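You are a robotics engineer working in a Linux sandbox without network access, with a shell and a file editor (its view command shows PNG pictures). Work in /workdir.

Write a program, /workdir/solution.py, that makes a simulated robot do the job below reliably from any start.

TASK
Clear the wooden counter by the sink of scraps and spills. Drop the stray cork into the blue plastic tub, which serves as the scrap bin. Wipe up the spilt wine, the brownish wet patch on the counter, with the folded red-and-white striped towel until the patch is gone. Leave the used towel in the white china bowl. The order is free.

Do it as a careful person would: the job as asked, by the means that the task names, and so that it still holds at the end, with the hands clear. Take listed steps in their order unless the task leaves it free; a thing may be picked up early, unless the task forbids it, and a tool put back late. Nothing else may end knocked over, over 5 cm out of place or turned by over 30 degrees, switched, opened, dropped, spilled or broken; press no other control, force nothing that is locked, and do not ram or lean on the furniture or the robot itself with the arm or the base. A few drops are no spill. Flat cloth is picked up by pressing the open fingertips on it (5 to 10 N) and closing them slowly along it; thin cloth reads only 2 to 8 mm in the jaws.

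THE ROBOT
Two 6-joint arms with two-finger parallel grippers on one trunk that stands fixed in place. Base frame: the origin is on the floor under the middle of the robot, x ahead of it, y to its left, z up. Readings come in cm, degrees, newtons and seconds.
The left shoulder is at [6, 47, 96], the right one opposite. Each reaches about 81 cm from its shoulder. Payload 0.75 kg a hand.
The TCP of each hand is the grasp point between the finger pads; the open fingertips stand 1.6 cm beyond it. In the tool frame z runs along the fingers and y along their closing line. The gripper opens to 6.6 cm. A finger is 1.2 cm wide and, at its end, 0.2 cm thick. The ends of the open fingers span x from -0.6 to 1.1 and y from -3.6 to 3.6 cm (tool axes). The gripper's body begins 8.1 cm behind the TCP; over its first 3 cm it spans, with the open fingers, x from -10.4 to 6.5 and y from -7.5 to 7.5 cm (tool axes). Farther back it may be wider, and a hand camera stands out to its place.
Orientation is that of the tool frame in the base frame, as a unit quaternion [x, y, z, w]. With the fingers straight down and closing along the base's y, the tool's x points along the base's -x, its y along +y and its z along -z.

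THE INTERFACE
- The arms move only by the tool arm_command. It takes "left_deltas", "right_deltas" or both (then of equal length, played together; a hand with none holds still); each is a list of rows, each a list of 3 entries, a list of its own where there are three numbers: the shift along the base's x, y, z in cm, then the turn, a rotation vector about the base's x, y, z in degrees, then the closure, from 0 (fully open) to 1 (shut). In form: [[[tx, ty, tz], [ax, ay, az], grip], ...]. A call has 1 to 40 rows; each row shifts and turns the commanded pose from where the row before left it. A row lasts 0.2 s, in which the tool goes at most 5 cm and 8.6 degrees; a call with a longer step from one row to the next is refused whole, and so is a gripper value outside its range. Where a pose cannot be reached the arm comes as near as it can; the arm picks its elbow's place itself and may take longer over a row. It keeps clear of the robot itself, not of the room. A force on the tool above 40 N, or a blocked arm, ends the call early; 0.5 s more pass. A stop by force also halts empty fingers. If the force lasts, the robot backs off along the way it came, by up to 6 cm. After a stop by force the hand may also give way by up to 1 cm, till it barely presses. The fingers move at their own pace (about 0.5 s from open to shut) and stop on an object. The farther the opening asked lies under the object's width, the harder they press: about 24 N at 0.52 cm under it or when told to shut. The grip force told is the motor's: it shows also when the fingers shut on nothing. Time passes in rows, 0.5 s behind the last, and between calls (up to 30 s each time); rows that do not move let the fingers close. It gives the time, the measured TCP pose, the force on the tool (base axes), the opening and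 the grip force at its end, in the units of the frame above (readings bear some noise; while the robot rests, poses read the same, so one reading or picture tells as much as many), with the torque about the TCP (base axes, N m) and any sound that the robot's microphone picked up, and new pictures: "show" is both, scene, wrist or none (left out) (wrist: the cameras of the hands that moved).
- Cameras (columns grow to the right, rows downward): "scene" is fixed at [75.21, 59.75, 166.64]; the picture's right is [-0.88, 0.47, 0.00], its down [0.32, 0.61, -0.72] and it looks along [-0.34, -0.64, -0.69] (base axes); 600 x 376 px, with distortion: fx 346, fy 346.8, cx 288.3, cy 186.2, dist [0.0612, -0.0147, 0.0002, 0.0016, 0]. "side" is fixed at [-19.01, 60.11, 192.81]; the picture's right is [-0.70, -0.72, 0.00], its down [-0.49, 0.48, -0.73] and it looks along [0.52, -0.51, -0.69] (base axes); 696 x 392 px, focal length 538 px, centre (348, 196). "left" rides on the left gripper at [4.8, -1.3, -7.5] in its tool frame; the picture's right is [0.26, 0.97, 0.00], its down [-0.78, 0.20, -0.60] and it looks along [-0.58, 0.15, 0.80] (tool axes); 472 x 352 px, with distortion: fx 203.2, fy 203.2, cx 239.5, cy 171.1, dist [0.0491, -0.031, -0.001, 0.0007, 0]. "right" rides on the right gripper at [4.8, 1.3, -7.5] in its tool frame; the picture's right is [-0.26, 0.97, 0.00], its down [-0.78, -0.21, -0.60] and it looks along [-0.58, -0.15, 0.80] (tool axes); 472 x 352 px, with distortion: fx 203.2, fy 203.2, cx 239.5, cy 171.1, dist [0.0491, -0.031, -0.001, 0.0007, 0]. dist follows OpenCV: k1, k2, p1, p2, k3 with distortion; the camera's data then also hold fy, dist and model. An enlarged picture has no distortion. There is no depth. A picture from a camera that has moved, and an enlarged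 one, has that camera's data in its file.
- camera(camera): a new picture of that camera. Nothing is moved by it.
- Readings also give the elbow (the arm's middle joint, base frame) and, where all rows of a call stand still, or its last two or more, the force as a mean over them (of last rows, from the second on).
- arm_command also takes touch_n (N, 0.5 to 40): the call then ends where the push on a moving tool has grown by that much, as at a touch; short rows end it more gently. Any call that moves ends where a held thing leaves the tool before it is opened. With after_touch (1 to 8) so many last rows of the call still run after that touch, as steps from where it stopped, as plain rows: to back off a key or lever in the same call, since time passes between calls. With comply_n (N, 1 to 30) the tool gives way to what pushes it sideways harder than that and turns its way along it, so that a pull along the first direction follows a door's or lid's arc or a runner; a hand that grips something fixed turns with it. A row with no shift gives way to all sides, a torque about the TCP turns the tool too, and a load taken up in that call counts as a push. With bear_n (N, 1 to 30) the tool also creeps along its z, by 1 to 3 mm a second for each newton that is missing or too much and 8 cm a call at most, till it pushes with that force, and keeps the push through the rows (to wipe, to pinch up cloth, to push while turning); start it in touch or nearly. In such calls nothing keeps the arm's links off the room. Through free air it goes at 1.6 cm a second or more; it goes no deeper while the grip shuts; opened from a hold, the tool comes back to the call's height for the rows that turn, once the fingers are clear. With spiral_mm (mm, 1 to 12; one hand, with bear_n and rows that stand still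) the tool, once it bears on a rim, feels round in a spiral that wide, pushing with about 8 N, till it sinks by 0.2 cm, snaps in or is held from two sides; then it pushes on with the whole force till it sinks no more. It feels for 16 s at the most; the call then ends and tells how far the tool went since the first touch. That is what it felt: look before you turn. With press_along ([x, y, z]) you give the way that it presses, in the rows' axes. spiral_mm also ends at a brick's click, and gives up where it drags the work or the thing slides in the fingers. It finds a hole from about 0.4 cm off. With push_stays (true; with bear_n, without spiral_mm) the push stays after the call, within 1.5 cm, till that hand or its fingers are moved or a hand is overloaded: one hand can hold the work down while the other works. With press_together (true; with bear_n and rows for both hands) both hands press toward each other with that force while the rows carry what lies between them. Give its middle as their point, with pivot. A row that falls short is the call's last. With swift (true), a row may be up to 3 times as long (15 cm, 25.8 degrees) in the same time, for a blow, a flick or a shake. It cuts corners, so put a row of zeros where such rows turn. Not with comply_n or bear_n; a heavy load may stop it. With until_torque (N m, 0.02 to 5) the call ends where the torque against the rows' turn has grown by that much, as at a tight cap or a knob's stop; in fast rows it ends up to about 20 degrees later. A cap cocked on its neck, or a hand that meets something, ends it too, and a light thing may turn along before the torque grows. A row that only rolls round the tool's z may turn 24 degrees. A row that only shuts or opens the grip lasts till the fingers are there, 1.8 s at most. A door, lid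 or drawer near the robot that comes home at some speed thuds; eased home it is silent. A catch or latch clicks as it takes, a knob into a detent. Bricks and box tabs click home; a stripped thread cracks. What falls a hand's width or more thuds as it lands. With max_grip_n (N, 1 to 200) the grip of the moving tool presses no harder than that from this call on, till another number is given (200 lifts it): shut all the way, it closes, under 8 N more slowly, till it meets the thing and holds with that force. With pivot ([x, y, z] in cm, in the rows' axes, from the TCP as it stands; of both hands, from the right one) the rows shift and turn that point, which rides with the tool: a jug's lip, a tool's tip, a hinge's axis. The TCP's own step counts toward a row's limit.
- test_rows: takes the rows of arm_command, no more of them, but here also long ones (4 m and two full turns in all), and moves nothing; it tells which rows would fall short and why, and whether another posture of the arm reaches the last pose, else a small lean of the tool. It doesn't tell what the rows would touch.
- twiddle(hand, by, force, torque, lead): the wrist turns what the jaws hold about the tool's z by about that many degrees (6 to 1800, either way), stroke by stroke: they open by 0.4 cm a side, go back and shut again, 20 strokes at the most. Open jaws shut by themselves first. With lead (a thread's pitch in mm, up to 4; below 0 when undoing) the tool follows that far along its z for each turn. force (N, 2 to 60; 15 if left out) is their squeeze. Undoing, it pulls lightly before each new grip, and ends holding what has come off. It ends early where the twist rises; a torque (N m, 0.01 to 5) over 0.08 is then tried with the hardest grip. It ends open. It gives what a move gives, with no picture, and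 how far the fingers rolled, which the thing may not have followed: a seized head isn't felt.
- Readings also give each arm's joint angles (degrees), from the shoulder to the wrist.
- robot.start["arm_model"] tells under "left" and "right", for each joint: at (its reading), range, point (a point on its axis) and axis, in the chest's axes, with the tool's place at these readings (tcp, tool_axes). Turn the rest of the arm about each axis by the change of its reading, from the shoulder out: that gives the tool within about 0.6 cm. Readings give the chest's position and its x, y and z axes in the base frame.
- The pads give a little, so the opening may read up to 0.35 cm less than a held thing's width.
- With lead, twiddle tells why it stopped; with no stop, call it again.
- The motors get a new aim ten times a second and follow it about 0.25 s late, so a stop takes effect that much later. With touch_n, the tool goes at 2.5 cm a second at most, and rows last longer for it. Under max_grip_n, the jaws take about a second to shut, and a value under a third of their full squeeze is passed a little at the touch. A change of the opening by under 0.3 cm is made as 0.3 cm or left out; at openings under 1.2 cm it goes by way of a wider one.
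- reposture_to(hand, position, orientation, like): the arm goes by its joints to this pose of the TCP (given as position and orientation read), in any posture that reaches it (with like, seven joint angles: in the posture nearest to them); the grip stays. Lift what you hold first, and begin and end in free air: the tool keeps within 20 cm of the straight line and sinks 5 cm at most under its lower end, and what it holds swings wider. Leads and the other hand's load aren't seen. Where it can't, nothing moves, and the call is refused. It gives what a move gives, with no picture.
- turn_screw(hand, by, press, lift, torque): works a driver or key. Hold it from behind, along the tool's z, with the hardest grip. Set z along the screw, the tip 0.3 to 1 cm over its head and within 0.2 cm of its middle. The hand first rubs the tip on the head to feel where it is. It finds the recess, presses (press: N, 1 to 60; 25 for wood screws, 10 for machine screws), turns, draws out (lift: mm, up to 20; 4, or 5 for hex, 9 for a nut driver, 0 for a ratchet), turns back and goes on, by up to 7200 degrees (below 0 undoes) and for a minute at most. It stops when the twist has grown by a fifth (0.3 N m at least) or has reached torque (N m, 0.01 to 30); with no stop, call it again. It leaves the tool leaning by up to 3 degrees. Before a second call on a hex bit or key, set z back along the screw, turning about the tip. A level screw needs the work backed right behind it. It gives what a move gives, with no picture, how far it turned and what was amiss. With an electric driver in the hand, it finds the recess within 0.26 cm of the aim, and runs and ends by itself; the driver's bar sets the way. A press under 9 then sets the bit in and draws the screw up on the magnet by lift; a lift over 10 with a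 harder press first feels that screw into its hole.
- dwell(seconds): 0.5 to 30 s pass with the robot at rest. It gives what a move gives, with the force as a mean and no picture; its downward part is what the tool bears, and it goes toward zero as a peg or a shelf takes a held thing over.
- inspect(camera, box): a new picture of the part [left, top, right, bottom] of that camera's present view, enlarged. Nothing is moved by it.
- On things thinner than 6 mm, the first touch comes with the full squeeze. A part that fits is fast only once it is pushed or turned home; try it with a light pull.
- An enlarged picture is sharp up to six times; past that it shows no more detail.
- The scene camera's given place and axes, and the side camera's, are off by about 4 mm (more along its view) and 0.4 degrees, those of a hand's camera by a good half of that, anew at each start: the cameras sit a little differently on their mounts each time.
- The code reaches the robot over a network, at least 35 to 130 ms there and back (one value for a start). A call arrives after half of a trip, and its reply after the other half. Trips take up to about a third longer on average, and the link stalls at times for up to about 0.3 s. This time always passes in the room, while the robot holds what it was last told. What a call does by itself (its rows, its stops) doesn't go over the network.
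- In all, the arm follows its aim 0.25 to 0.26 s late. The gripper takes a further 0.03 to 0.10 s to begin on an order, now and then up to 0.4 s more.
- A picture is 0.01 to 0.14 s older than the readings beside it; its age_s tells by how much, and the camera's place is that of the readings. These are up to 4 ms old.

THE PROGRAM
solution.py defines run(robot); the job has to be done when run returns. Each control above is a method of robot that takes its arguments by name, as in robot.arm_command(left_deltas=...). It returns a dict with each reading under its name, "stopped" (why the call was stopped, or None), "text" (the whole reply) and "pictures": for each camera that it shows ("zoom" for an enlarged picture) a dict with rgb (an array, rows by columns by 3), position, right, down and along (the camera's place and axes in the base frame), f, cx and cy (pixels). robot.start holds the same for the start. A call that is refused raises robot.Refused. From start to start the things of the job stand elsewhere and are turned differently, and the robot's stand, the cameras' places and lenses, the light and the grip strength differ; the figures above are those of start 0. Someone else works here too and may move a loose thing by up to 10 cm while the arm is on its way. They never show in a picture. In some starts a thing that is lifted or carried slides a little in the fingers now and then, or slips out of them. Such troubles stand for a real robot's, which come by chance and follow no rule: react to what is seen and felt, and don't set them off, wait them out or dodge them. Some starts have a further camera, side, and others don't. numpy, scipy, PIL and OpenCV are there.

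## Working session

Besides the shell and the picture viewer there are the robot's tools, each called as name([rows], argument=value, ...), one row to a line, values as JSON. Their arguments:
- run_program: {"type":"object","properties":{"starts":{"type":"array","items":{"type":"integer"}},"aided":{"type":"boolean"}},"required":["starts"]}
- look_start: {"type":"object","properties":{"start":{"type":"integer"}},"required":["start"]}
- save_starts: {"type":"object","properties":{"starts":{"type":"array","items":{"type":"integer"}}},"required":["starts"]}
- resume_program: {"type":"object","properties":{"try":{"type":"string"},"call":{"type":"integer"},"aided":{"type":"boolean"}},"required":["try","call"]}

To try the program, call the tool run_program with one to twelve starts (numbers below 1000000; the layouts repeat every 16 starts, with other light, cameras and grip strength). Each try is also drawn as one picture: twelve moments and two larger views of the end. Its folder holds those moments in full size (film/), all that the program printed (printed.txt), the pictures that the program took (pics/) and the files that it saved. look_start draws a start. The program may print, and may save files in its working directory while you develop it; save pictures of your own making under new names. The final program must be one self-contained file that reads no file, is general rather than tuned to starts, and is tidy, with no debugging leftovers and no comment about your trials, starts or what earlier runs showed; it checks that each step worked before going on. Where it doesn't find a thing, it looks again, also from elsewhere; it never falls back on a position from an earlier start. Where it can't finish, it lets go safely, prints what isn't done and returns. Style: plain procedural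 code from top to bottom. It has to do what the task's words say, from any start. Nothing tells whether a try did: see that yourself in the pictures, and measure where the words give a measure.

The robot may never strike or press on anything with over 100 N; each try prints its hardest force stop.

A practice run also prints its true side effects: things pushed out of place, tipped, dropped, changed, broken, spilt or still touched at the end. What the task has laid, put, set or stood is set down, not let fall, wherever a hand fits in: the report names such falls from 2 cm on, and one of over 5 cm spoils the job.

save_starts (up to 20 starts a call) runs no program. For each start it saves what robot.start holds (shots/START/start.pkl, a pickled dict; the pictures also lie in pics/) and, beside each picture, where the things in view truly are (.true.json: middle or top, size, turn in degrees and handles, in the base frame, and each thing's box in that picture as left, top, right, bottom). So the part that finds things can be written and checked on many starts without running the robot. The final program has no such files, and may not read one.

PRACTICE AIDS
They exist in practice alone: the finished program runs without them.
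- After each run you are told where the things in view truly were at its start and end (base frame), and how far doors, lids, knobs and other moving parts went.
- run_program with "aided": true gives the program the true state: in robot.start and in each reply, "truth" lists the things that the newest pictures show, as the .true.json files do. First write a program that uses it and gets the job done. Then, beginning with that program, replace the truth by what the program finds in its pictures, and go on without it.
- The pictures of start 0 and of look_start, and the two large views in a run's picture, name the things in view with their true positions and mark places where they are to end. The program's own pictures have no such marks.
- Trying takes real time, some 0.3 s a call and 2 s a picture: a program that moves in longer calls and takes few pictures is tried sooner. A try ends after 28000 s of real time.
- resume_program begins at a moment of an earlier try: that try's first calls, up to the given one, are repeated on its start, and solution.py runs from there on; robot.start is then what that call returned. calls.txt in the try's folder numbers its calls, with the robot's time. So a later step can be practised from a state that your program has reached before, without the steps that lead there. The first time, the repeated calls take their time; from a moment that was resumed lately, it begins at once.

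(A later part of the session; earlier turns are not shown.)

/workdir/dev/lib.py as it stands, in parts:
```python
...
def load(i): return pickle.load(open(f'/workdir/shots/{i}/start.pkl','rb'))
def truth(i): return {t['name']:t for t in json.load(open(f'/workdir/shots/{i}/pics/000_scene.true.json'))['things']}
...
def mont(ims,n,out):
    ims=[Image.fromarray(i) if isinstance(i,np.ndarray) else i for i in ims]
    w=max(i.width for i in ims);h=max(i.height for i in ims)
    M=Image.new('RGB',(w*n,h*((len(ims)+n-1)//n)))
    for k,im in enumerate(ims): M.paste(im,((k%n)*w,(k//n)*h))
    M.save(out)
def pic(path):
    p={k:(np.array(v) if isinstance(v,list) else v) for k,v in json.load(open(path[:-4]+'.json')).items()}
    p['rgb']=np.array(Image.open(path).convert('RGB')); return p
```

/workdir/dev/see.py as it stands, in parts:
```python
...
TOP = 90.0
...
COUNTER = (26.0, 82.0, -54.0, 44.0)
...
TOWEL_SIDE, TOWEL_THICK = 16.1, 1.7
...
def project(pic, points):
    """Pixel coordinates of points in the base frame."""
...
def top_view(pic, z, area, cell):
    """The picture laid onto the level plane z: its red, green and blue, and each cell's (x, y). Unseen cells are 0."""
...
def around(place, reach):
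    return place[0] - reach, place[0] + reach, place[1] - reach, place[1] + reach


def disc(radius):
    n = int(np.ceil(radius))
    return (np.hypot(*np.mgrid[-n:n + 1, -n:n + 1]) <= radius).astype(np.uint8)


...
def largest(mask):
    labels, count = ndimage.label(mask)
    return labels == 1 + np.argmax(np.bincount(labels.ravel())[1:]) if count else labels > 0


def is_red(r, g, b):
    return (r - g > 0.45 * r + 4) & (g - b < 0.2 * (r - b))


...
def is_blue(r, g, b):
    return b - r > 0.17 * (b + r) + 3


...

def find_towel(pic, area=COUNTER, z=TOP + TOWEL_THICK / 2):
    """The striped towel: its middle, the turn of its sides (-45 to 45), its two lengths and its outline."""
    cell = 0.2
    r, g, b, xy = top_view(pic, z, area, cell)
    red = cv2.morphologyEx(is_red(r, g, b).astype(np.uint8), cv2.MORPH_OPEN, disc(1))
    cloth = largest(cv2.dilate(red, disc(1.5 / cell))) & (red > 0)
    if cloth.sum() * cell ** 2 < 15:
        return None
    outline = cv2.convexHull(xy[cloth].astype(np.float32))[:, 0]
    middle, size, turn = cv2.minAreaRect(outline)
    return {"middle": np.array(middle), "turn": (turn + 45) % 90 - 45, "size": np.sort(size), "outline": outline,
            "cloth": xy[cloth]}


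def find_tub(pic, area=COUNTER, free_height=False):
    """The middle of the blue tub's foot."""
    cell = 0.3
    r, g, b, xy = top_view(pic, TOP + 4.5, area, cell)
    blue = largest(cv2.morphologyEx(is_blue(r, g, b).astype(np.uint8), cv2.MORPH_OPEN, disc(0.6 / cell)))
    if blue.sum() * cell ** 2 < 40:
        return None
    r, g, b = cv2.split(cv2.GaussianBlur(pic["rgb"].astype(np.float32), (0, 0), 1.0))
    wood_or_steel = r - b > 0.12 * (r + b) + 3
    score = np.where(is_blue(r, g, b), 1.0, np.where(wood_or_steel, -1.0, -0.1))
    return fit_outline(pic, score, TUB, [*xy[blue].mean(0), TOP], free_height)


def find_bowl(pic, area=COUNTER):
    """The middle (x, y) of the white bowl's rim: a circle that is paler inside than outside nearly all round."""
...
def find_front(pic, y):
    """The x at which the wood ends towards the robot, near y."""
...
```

run_program(starts=[0,9,11,18,20,21], aided=true)

```text
start 0: the program ran to its end; ended at 54 s after 51 calls; force stops 0; side effects: clean towel was laid on the spill, not wiped over it; picture: runs/016_start0/film.png
truly, at the start (base frame, cm): cork middle [55.1, 32.9, 91.3], turned -58.0 degrees; food tub middle [74.5, 21.7, 94.0], turned -111.0 degrees; folded tea towel middle [40.7, 1.2, 90.8], turned -33.0 degrees; china bowl middle [43.7, -25.0, 94.3], turned -90.0 degrees; bagged parcel middle [65.1, -38.3, 98.0], turned -90.0 degrees
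truly, at the end (base frame, cm): cork middle [77.6, 26.3, 91.6], turned 86.0 degrees; food tub middle [76.2, 24.6, 94.0], turned -91.0 degrees; folded tea towel middle [40.7, 1.2, 90.8], turned -33.0 degrees; china bowl middle [43.7, -25.0, 94.3], turned -90.0 degrees
truly, parts that move: cold tap turns from 0 (shut) to 90 (open) degrees: 0 at the start, 0 to 0 on the way, 0 at the end
patch [52.5 19.2] 0.40618253
   cork [(0.66, [55.6, 32.3]), (0.11, [46.5, -11.3]), (0.1, [43.6, 14.2])]
   cork [(0.55, [55.0, 33.0]), (0.11, [54.0, 23.8]), (0.1, [58.9, 35.6])]
   aim [55. 33.] [ 55.7  32.  105.9]
   cork [(0.54, [55.0, 33.0]), (0.16, [58.4, 35.2]), (0.09, [58.3, 28.0])]
   aim [55. 33.] [ 55.1  33.  100.8]
   cork [(0.51, [55.0, 32.9]), (0.09, [58.9, 35.1]), (0.03, [58.3, 29.0])]
   aim [55.  32.9] [54.9 33.  96.7]
   touch left [55.1 32.8 92.1] [3.6, -1.8, 6.2]
   touch left [55.1 32.8 92. ] [-0.2, -0.2, 10.0]
   shut 2.39 [55.1 33.  91.8]
   tub [74.9 21.  90. ] [79.6 20.6 85.9] [ 66.4  24.  104.2] 2.36
   release [78.7 20.9 98.4] 2.36
   in tub 10.317796846626457
RESULT True

start 9: the program ran to its end; ended at 44 s after 39 calls; force stops 0; side effects: clean towel was laid on the spill, not wiped over it; picture: runs/016_start9/film.png
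truly, at the start (base frame, cm): cork middle [51.3, 18.2, 91.3], turned 65.0 degrees; food tub middle [66.2, 20.3, 94.0], turned -26.0 degrees; folded tea towel middle [40.2, -14.4, 90.8], turned 90.0 degrees; china bowl middle [40.0, -38.5, 94.3], turned -90.0 degrees
truly, at the end (base frame, cm): cork middle [67.1, 19.8, 91.7], turned 99.0 degrees; food tub middle [66.2, 20.3, 94.0], turned -26.0 degrees; folded tea towel middle [40.2, -14.4, 90.8], turned 90.0 degrees; china bowl middle [40.0, -38.5, 94.3], turned -90.0 degrees
truly, parts that move: cold tap turns from 0 (shut) to 90 (open) degrees: 0 at the start, 0 to 0 on the way, 0 at the end; hot tap turns from 0 (shut) to 90 (open) degrees: 0 at the start, 0 to 0 on the way, 0 at the end
patch [51.9 10.6] 0.46014696
   cork [(0.44, [51.1, 18.8]), (0.15, [31.6, -10.0]), (0.14, [58.6, 27.2])]
   cork [(0.48, [51.3, 17.9]), (0.09, [53.5, 21.4]), (0.09, [54.4, 24.8])]
   aim [51.3 17.9] [ 51.1  18.8 105.6]
   cork [(0.5, [51.2, 18.0]), (0.04, [53.8, 13.1]), (0.03, [47.0, 22.8])]
   aim [51.2 18. ] [ 51.3  18.  101.1]
   cork [(0.42, [51.3, 18.1]), (0.09, [54.9, 20.6]), (0.07, [53.4, 14.0])]
   aim [51.3 18.1] [51.2 18.  96.4]
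   touch left [51.3 18.  91.9] [3.2, -2.3, 6.5]
   touch left [51.3 18.  91.8] [2.2, -1.4, 9.3]
   shut 2.35 [51.4 18.1 91.6]
   tub [66.2 20.9 90. ] [66.6 19.8 89.7] [ 58.   24.6 105. ] 2.35
   release [ 66.6  19.7 100.6] 2.35
   in tub 5.390711879467593
RESULT True

start 11: the program ran to its end; ended at 49 s after 43 calls; force stops 0; side effects: clean towel was laid on the spill, not wiped over it; picture: runs/016_start11/film.png
truly, at the start (base frame, cm): cork middle [33.7, 8.9, 91.3], turned 117.0 degrees; food tub middle [66.3, 19.9, 94.0], turned 5.0 degrees; folded tea towel middle [39.5, -10.6, 90.8], turned 139.0 degrees; china bowl middle [40.0, -36.9, 94.3], turned -90.0 degrees
truly, at the end (base frame, cm): cork middle [67.2, 19.5, 91.7], turned 113.0 degrees; food tub middle [66.3, 19.9, 94.0], turned 5.0 degrees; folded tea towel middle [39.5, -10.6, 90.8], turned 139.0 degrees; china bowl middle [40.0, -36.9, 94.3], turned -90.0 degrees
truly, parts that move: cold tap turns from 0 (shut) to 90 (open) degrees: 0 at the start, 0 to 0 on the way, 0 at the end; hot tap turns from 0 (shut) to 90 (open) degrees: 0 at the start, 0 to 0 on the way, 0 at the end
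patch [52.   9.4] 0.47324106
   cork [(0.51, [33.7, 8.0]), (0.12, [58.3, 26.0]), (0.07, [39.0, 15.5])]
   cork [(0.6, [33.9, 8.9]), (0.28, [31.2, 17.5]), (0.09, [40.9, 3.2])]
   aim [33.9  8.9] [ 33.8   8.  105.8]
   cork [(0.54, [33.8, 9.0]), (0.1, [33.2, 13.8])]
   aim [33.8  9. ] [ 33.8   8.9 100.8]
   cork [(0.53, [33.9, 9.1]), (0.08, [32.2, 13.0])]
   aim [33.9  9.1] [33.9  9.2 96.1]
   touch left [33.8  9.1 92.9] [2.3, -3.1, 7.6]
   touch left [33.8  9.1 92.3] [2.5, -1.9, 6.7]
   touch left [33.8  9.1 91.9] [1.7, -2.4, 12.8]
   touch left [33.8  9.1 91.9] [-0.9, 1.1, 8.5]
   shut 2.4 [33.8  9.1 91.8]
   tub [66.4 19.4 90. ] [66.8 19.7 89.7] [ 58.1  23.1 105.1] 2.38
   release [ 66.7  19.7 100.5] 2.38
   in tub 5.2222361511999775
RESULT True

start 18: the program ran to its end; ended at 48 s after 41 calls; force stops 4, the hardest at 40 N; side effects: clean towel was laid on the spill, not wiped over it; picture: runs/016_start18/film.png
truly, at the start (base frame, cm): cork middle [48.6, 29.1, 91.3], turned 110.0 degrees; food tub middle [74.4, 20.4, 94.0], turned 1.0 degrees; folded tea towel middle [37.1, 0.9, 90.8], turned -90.0 degrees; china bowl middle [42.5, -25.0, 94.3], turned -90.0 degrees; bagged parcel middle [63.9, -38.3, 98.0], turned -90.0 degrees
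truly, at the end (base frame, cm): cork middle [77.5, 21.7, 91.7], turned 63.0 degrees; food tub middle [75.4, 21.2, 94.0], turned -5.0 degrees; folded tea towel middle [37.1, 0.9, 90.8], turned -90.0 degrees; china bowl middle [42.5, -25.0, 94.3], turned -90.0 degrees
truly, parts that move: cold tap turns from 0 (shut) to 90 (open) degrees: 0 at the start, 0 to 0 on the way, 0 at the end
patch [52.2 21.2] 0.3457351
   cork [(0.32, [48.9, 30.5]), (0.16, [36.1, -9.4]), (0.15, [32.1, -12.2])]
   cork [(0.6, [49.2, 28.3]), (0.12, [45.7, 34.8]), (0.12, [36.9, 34.7])]
   aim [49.2 28.3] [ 48.7  30.5 105.8]
   cork [(0.6, [49.0, 28.5]), (0.03, [44.8, 33.0])]
   aim [49.  28.5] [ 49.2  28.2 101. ]
   cork [(0.54, [48.9, 28.5]), (0.03, [52.9, 30.2]), (0.02, [47.7, 32.4])]
   aim [48.9 28.5] [48.9 28.4 96.5]
   touch left [48.8 28.6 92.4] [1.0, -1.1, 6.1]
   touch left [48.9 28.6 92.2] [-2.9, -0.1, 9.8]
   touch left [48.9 28.6 92.2] [-3.5, 0.2, 8.2]
   shut 2.29 [48.9 28.7 92. ]
   tub [74.9 21.7 90. ] [80.6 18.5 87.4] [ 66.6  24.8 104.8] 2.29
   STOP left 36.5 [77.5 20.4 99.1] stopped in row 2 (left hand): the force on the tool passed its limit at 40 N (the readings are from after the stop); the commanded pose is now the mea
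   STOP left 37.7 [77.2 20.5 99. ] stopped in row 2 (left hand): the force on the tool passed its limit at 40 N (the readings are from after the stop); the commanded pose is now the mea
   release [77.2 20.5 99. ] 2.26
   STOP left 41.4 [77.4 21.1 98.9] stopped in row 2 (left hand): the force on the tool passed its limit at 40 N (the readings are from after the stop); the commanded pose is now the mea
   in tub 9.412974368756636
RESULT True
   STOP left 42.7 [77.  21.1 99.8] stopped in row 2 (left hand): the force on the tool passed its limit at 40 N (the readings are from after the stop); the commanded pose is now the mea

start 20: the program ran to its end; ended at 54 s after 47 calls; force stops 0; side effects: clean towel was laid on the spill, not wiped over it; picture: runs/016_start20/film.png
truly, at the start (base frame, cm): cork middle [40.5, 18.3, 91.3], turned 179.0 degrees; food tub middle [70.6, 11.2, 94.0], turned 149.0 degrees; folded tea towel middle [39.3, -7.7, 90.8], turned -95.0 degrees; china bowl middle [41.2, -35.0, 94.3], turned -90.0 degrees
truly, at the end (base frame, cm): cork middle [71.3, 11.7, 91.6], turned -111.0 degrees; food tub middle [70.8, 11.4, 94.0], turned 150.0 degrees; folded tea towel middle [39.3, -7.7, 90.8], turned -95.0 degrees; china bowl middle [41.2, -35.0, 94.3], turned -90.0 degrees
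truly, parts that move: cold tap turns from 0 (shut) to 90 (open) degrees: 0 at the start, 0 to 0 on the way, 0 at the end
patch [50.6 10. ] 0.40006012
   cork [(0.69, [39.3, 18.5]), (0.13, [71.8, 20.9]), (0.09, [39.6, -15.4])]
   cork [(0.44, [40.9, 18.4]), (0.2, [36.1, 24.7]), (0.19, [43.3, 25.1])]
   aim [40.9 18.4] [ 39.1  18.4 106. ]
   cork [(0.56, [40.7, 18.5]), (0.08, [40.4, 23.3]), (0.05, [45.1, 22.7])]
   aim [40.7 18.5] [ 40.9  18.3 101. ]
   cork [(0.5, [40.6, 18.4]), (0.06, [40.8, 22.4]), (0.04, [44.1, 14.5])]
   aim [40.6 18.4] [40.8 18.4 96.5]
   touch left [40.6 18.4 92.9] [0.7, -1.5, 5.9]
   touch left [40.6 18.4 92.2] [0.5, -1.7, 6.9]
   touch left [40.6 18.4 92. ] [1.2, 0.0, 12.5]
   touch left [40.6 18.4 92. ] [-1.9, 0.7, 10.1]
   shut 2.29 [40.7 18.4 91.9]
   tub [69.2 11.2 90. ] [72.8 10.4 88.9] [ 61.5  15.6 105. ] 2.26
   release [72.7 10.5 99.5] 2.26
   in tub 9.443525635916313
RESULT True

start 21: the program ran to its end; ended at 40 s after 38 calls; force stops 0; side effects: clean towel was laid on the spill, not wiped over it; picture: runs/016_start21/film.png
truly, at the start (base frame, cm): cork middle [44.7, 7.8, 91.3], turned 88.0 degrees; food tub middle [65.7, 14.1, 94.0], turned 107.0 degrees; folded tea towel middle [42.3, -14.1, 90.8], turned 89.0 degrees; china bowl middle [40.0, -37.0, 94.3], turned -90.0 degrees
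truly, at the end (base frame, cm): cork middle [67.7, 12.8, 91.7], turned 114.0 degrees; food tub middle [65.7, 14.1, 94.0], turned 107.0 degrees; folded tea towel middle [42.3, -14.1, 90.8], turned 89.0 degrees; china bowl middle [40.0, -37.0, 94.3], turned -90.0 degrees
truly, parts that move: cold tap turns from 0 (shut) to 90 (open) degrees: 0 at the start, 0 to 0 on the way, 0 at the end
patch [51.1  9.3] 0.3935034
   cork [(0.34, [43.9, 7.1]), (0.11, [32.5, 30.7]), (0.07, [56.7, 20.8])]
   cork [(0.53, [44.8, 6.5]), (0.2, [49.2, 14.8]), (0.1, [51.0, -1.1])]
   aim [44.8  6.5] [ 43.9   7.1 105.7]
   cork [(0.57, [44.6, 6.6]), (0.07, [44.0, 11.4])]
   aim [44.6  6.6] [ 44.9   6.6 101. ]
   cork [(0.45, [44.4, 6.8]), (0.08, [48.6, 8.6]), (0.05, [48.0, 2.6])]
   aim [44.4  6.8] [44.5  6.5 96.4]
   touch left [44.4  6.8 92.2] [4.0, -6.5, 16.4]
   touch left [44.4  6.8 92.3] [-1.7, 0.6, 7.6]
   shut 2.32 [44.4  6.9 92.1]
   tub [64.8 13.5 90. ] [66.1 13.1 91. ] [ 57.1  18.1 105. ] 2.3
   release [ 66.1  13.1 101.7] 2.3
   in tub 5.4087666526816545
RESULT True
```

```bash
cd /workdir; ls runs/016_start0/pics | grep png | tr '\n' ' '; cat > dev/t7.py <<'E'
import sys,glob; sys.path.insert(0,'/workdir/dev')
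from lib import *
ims=[]
for s in [0,18,20,9]:
    fs=sorted(glob.glob(f'/workdir/runs/016_start{s}/pics/*_left.png'))[-5:]
    for f in fs:
        im=Image.open(f).convert('RGB').resize((380,283)); ImageDraw.Draw(im).text((3,3),f'{s} {f[-12:]}',fill=(255,255,0)); ims.append(im)
mont(ims,5,'/workdir/dev/m1.png')
E
python dev/t7.py
```

```text
000_left.png 000_right.png 000_scene.png 000_side.png 003_zoom.png 004_zoom.png 006_zoom.png 007_zoom.png 012_left.png 015_left.png 020_left.png 026_left.png 035_left.png 042_left.png 051_left.png 
```

View /workdir/dev/m1.png

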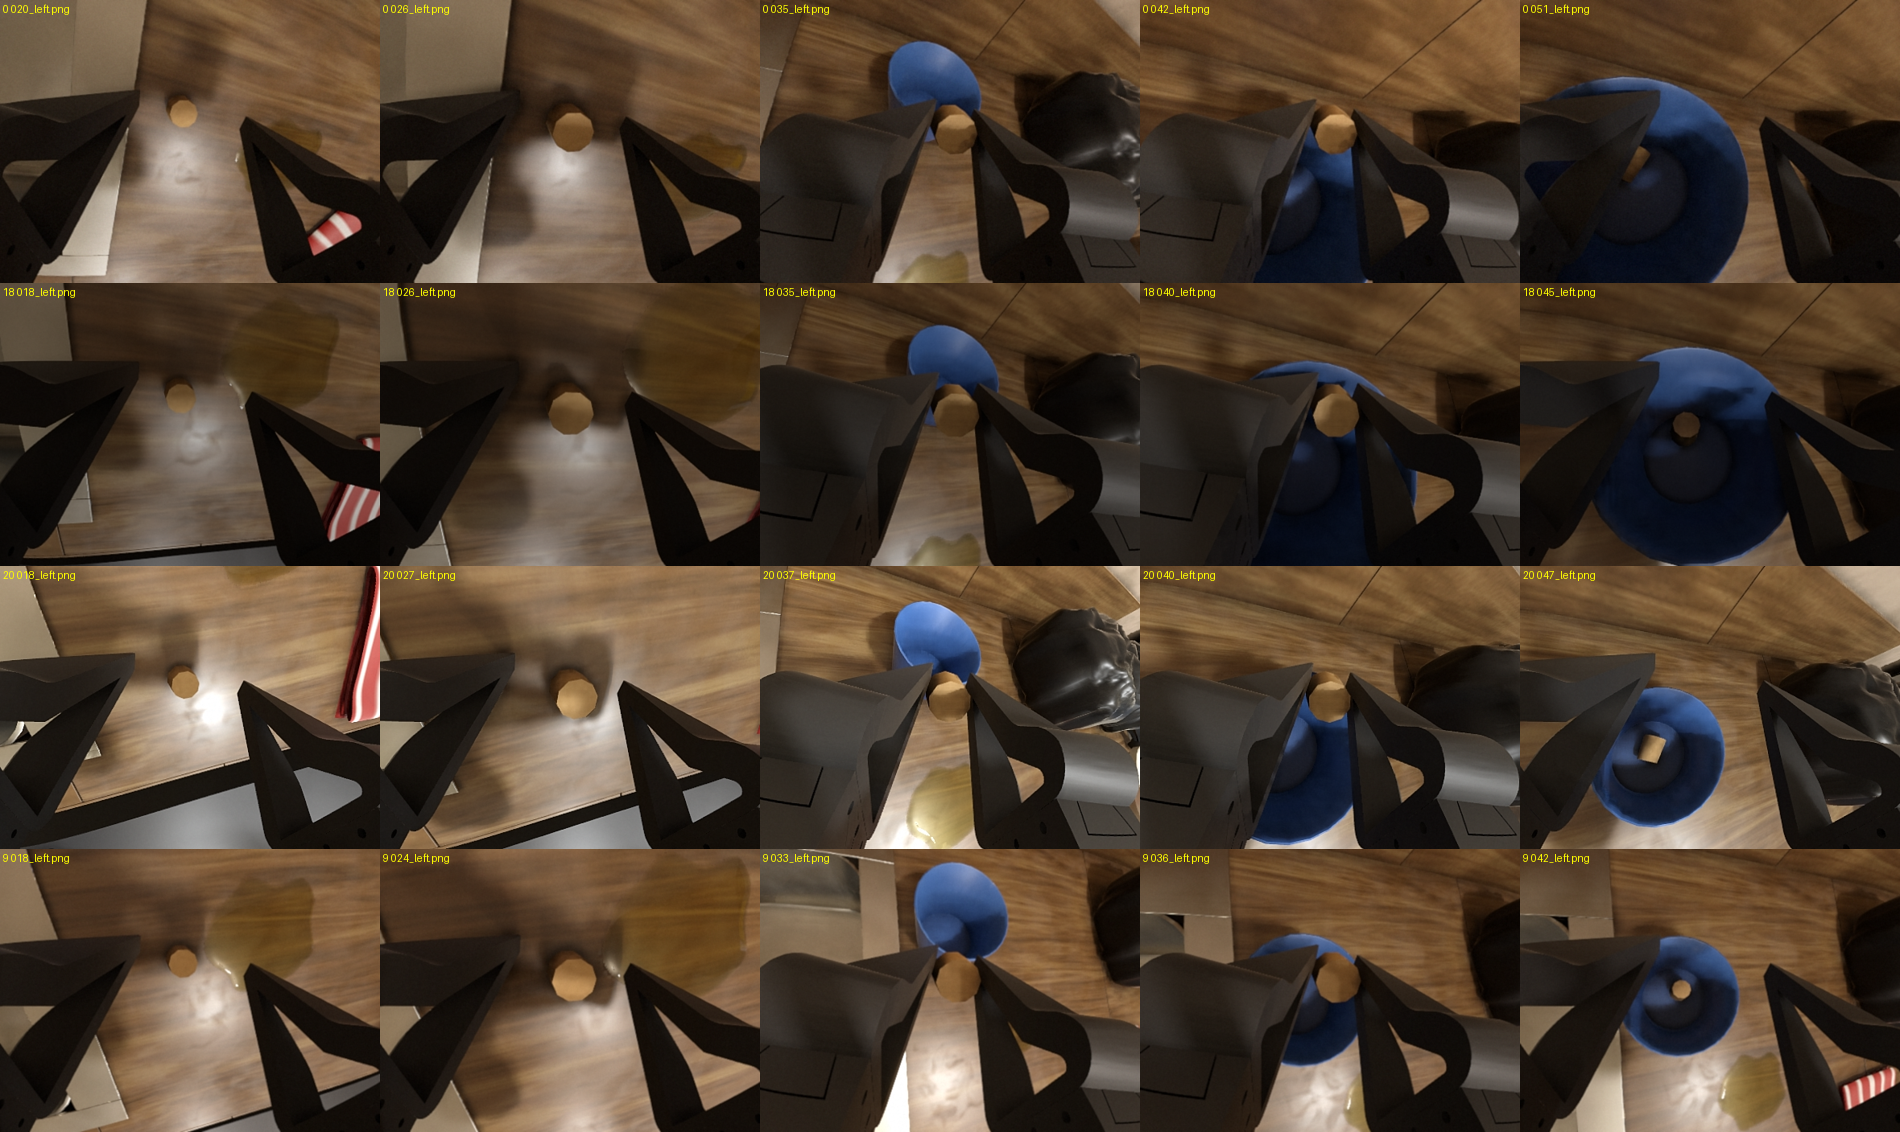

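```bash
cd /workdir; cat > dev/t8.py <<'E'
import sys,time; sys.path.insert(0,'/workdir/dev')
from lib import pic,mont,glob_ if False else None
E
cat > dev/t8.py <<'E'
import sys,time,glob; sys.path.insert(0,'/workdir/dev')
from lib import pic,mont
from see import *
ims=[]
for s in [0,9,11,18,20,21]:
    p=pic(glob.glob(f'/workdir/runs/016_start{s}/pics/*_zoom.png') and sorted(glob.glob(f'/workdir/runs/016_start{s}/pics/*_zoom.png'))[-1])
    r,g,b,xy=top_view(p,90.85,(24,56,-28,14),0.07)
    v=np.dstack([r,g,b]); v=np.clip(v*110/np.median(r[r>0]),0,255).astype(np.uint8).copy()
    t=find_towel(p); f=find_front(p,-15)
    o=((t['outline']-[24,-28])/0.07)[:,::-1].astype(np.int32); cv2.polylines(v,[o],True,(0,255,0),1)
    cv2.line(v,(0,int((f-24)/0.07)),(100,int((f-24)/0.07)),(0,255,255),1)
    cv2.putText(v,f'{s} {f:.1f} {t["size"].round(1)}',(5,440),0,0.6,(255,255,0))
    ims.append(v)
mont(ims,3,'/workdir/dev/m1.png')
E
python dev/t8.py
```

```text
(no output)
```

View /workdir/dev/m1.png

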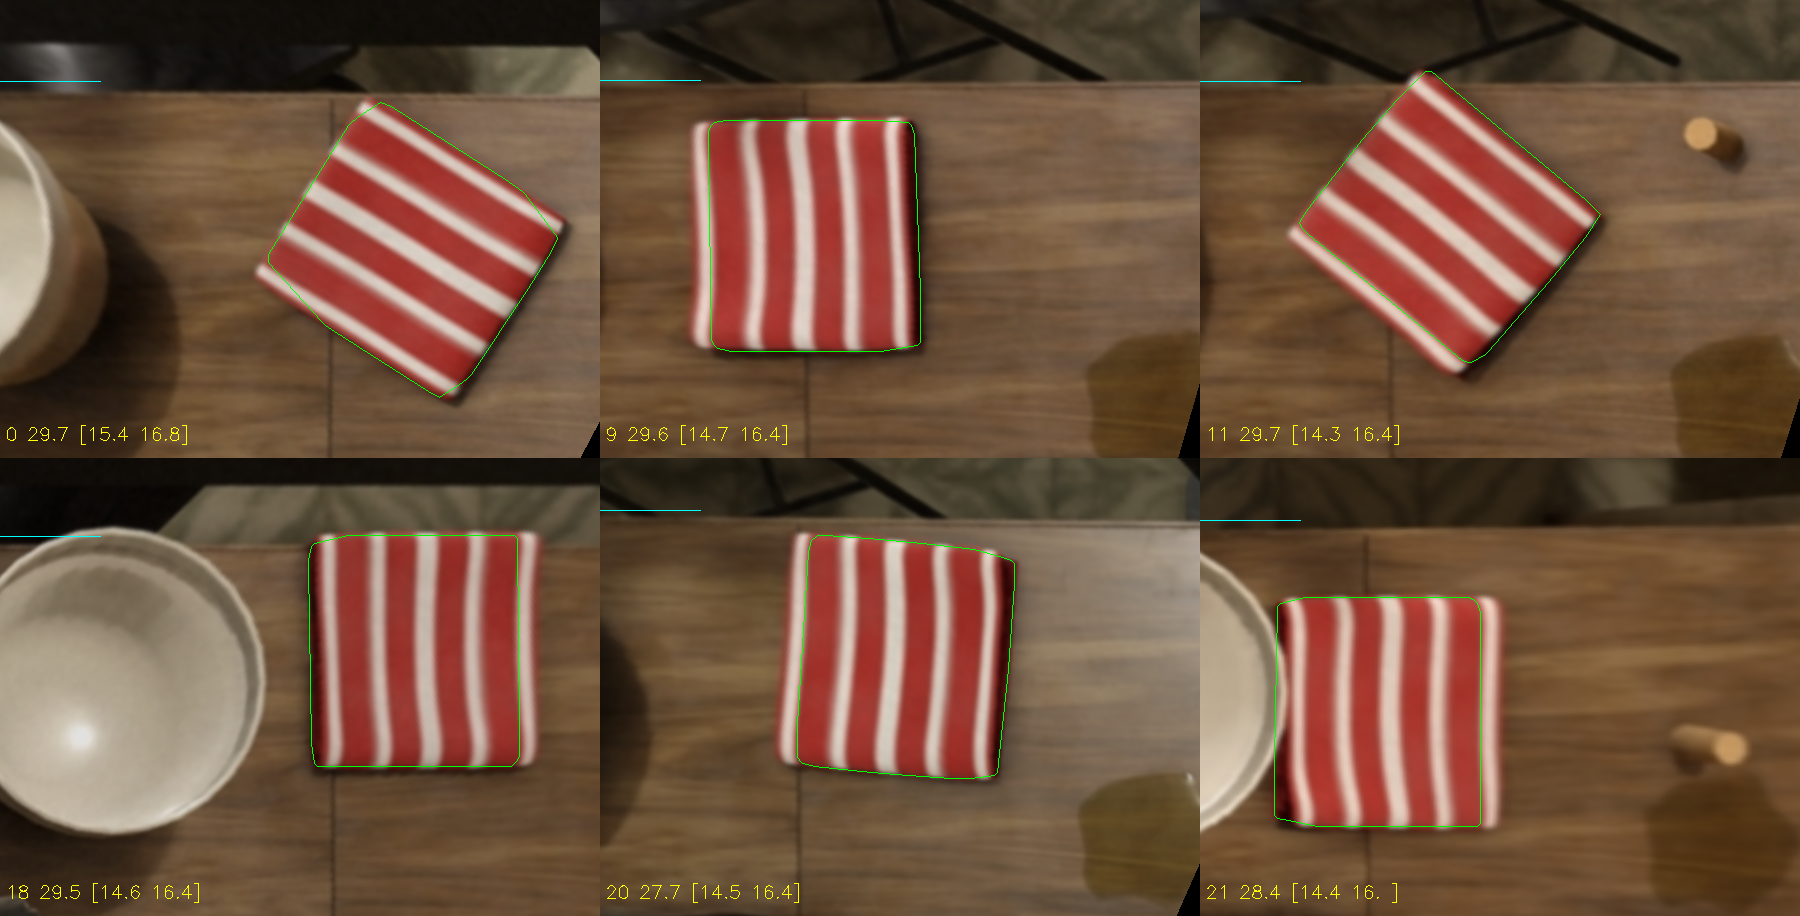

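```bash
cd /workdir; python - <<'E'
s=open('dev/see.py').read()
a=s.index('def find_towel'); b=s.index('def find_tub')
s=s[:a]+'''def find_towel(pic, area=COUNTER, z=TOP + TOWEL_THICK / 2):
    """The striped towel: its middle, its two lengths, its outline and its cells, all as (x, y) at the height z."""
    cell = 0.15
    r, g, b, xy = top_view(pic, z, area, cell)
    red = cv2.morphologyEx(is_red(r, g, b).astype(np.uint8), cv2.MORPH_OPEN, disc(2))
    near = largest(cv2.dilate(red, disc(2.0 / cell)))
    if (red * near).sum() * cell ** 2 < 12:
        return None
    pink = (g - b < 0.27 * (r - b)) & (r - g > 0.2 * r + 4)
    cloth = cv2.morphologyEx((pink & near).astype(np.uint8), cv2.MORPH_OPEN, np.ones((2, 2), np.uint8)) > 0
    outline = cv2.convexHull(xy[cloth].astype(np.float32))[:, 0]
    middle, size, turn = cv2.minAreaRect(outline)
    return {"middle": np.array(middle), "size": np.sort(size), "outline": outline, "cells": xy[cloth],
            "turn": (turn + 45) % 90 - 45}


'''+s[b:]
s=s.replace('''    wood_or_steel = r - b > 0.12 * (r + b) + 3
    score = np.where(is_blue(r, g, b), 1.0, np.where(wood_or_steel, -1.0, -0.1))
''','''    score = np.where(is_blue(r, g, b), 1.0, np.where(r - b > 0.2 * (r + b) + 3, -1.0, -0.1))
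    if held is not None:
        scale = pic["f"] / np.linalg.norm(held - pic["position"])
        cv2.circle(score, [int(v) for v in project(pic, held)], int(2.2 * scale), 0.0, -1)
''').replace('def find_tub(pic, area=COUNTER, free_height=False):\n    """The middle of the blue tub\'s foot."""','def find_tub(pic, area=COUNTER, held=None):\n    """The middle of the blue tub\'s foot. From a hand, which hides what lies behind `held`, its height is fitted too."""').replace('[*xy[blue].mean(0), TOP], free_height)','[*xy[blue].mean(0), TOP], held is not None)')
open('dev/see.py','w').write(s)
E
cat > dev/t8.py <<'E'
import sys,time,glob,json; sys.path.insert(0,'/workdir/dev')
from lib import pic,mont,truth,load
from see import *
np.set_printoptions(precision=1,suppress=True,linewidth=200)
for s in [0,9,11,18,20,21]:
    p=pic(sorted(glob.glob(f'/workdir/runs/016_start{s}/pics/*_zoom.png'))[-1]); T=truth(s)
    t=find_towel(p); f=find_front(p,-15); b=find_bowl(p)
    q=pic(sorted(glob.glob(f'/workdir/runs/016_start{s}/pics/*_left.png'))[-3]); c=T['food tub']['centre']
    tcp=q['position']+8.95*q['along']+0.6*q['right']*0
    print(s,t['middle']-T['folded tea towel']['centre'][:2],t['size'],round(f-30,1),b-T['china bowl']['centre'][:2],'tub',find_tub(q,around(c,18),tcp)-[*c[:2],90])
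for s in range(32):
    p=load(s)['pictures']['scene']; t=find_towel(p); print(t['size'],end=' ')
E
python dev/t8.py
```

```text
0 [ 0.9 -0.3] [15.7 17.1] -0.3 [ 0.  -0.8] tub [ 0.6 -0.2 -0.6]
9 [0.3 1. ] [16.3 16.5] -0.4 [0.  0.5] tub [ 0.2 -0.3 -0.1]
11 [ 0.4 -0.3] [15.8 16.8] -0.3 [ 0.2 -0.6] tub [ 0.1 -0.  -0.1]
18 [0.5 1. ] [16.4 16.7] -0.5 [0. 1.] tub [0.7 0.  1.2]
20 [-1.2  0.6] [16.1 16.6] -2.3 [-2.   0.2] tub [ 0.6 -0.3 -0. ]
21 [-0.4 -0.7] [16.2 16.5] -1.6 [-0.5 -0.8] tub [ 0.1 -0.8  1.1]
[15.9 17.7] [16.1 16.9] [15.9 16.6] [15.2 16.4] [16.2 16.9] [16.1 16.6] [16.5 16.9] [16. 17.] [15.7 16.6] [16.3 16.8] [16.2 16.9] [15.8 17.1] [16.5 16.9] [16.3 16.8] [15.2 16.6] [15.8 17.1] [15.8 16.6] [16.4 18.5] [16.3 16.6] [15.8 16.6] [15.2 16.7] [15.3 16.7] [15.9 16.4] [16.4 17. ] [16.  16.9] [16.2 17. ] [15.9 17.3] [15.9 16.9] [16.1 16.8] [16.5 16.5] [16.9 17. ] [15.7 16.6] 
```

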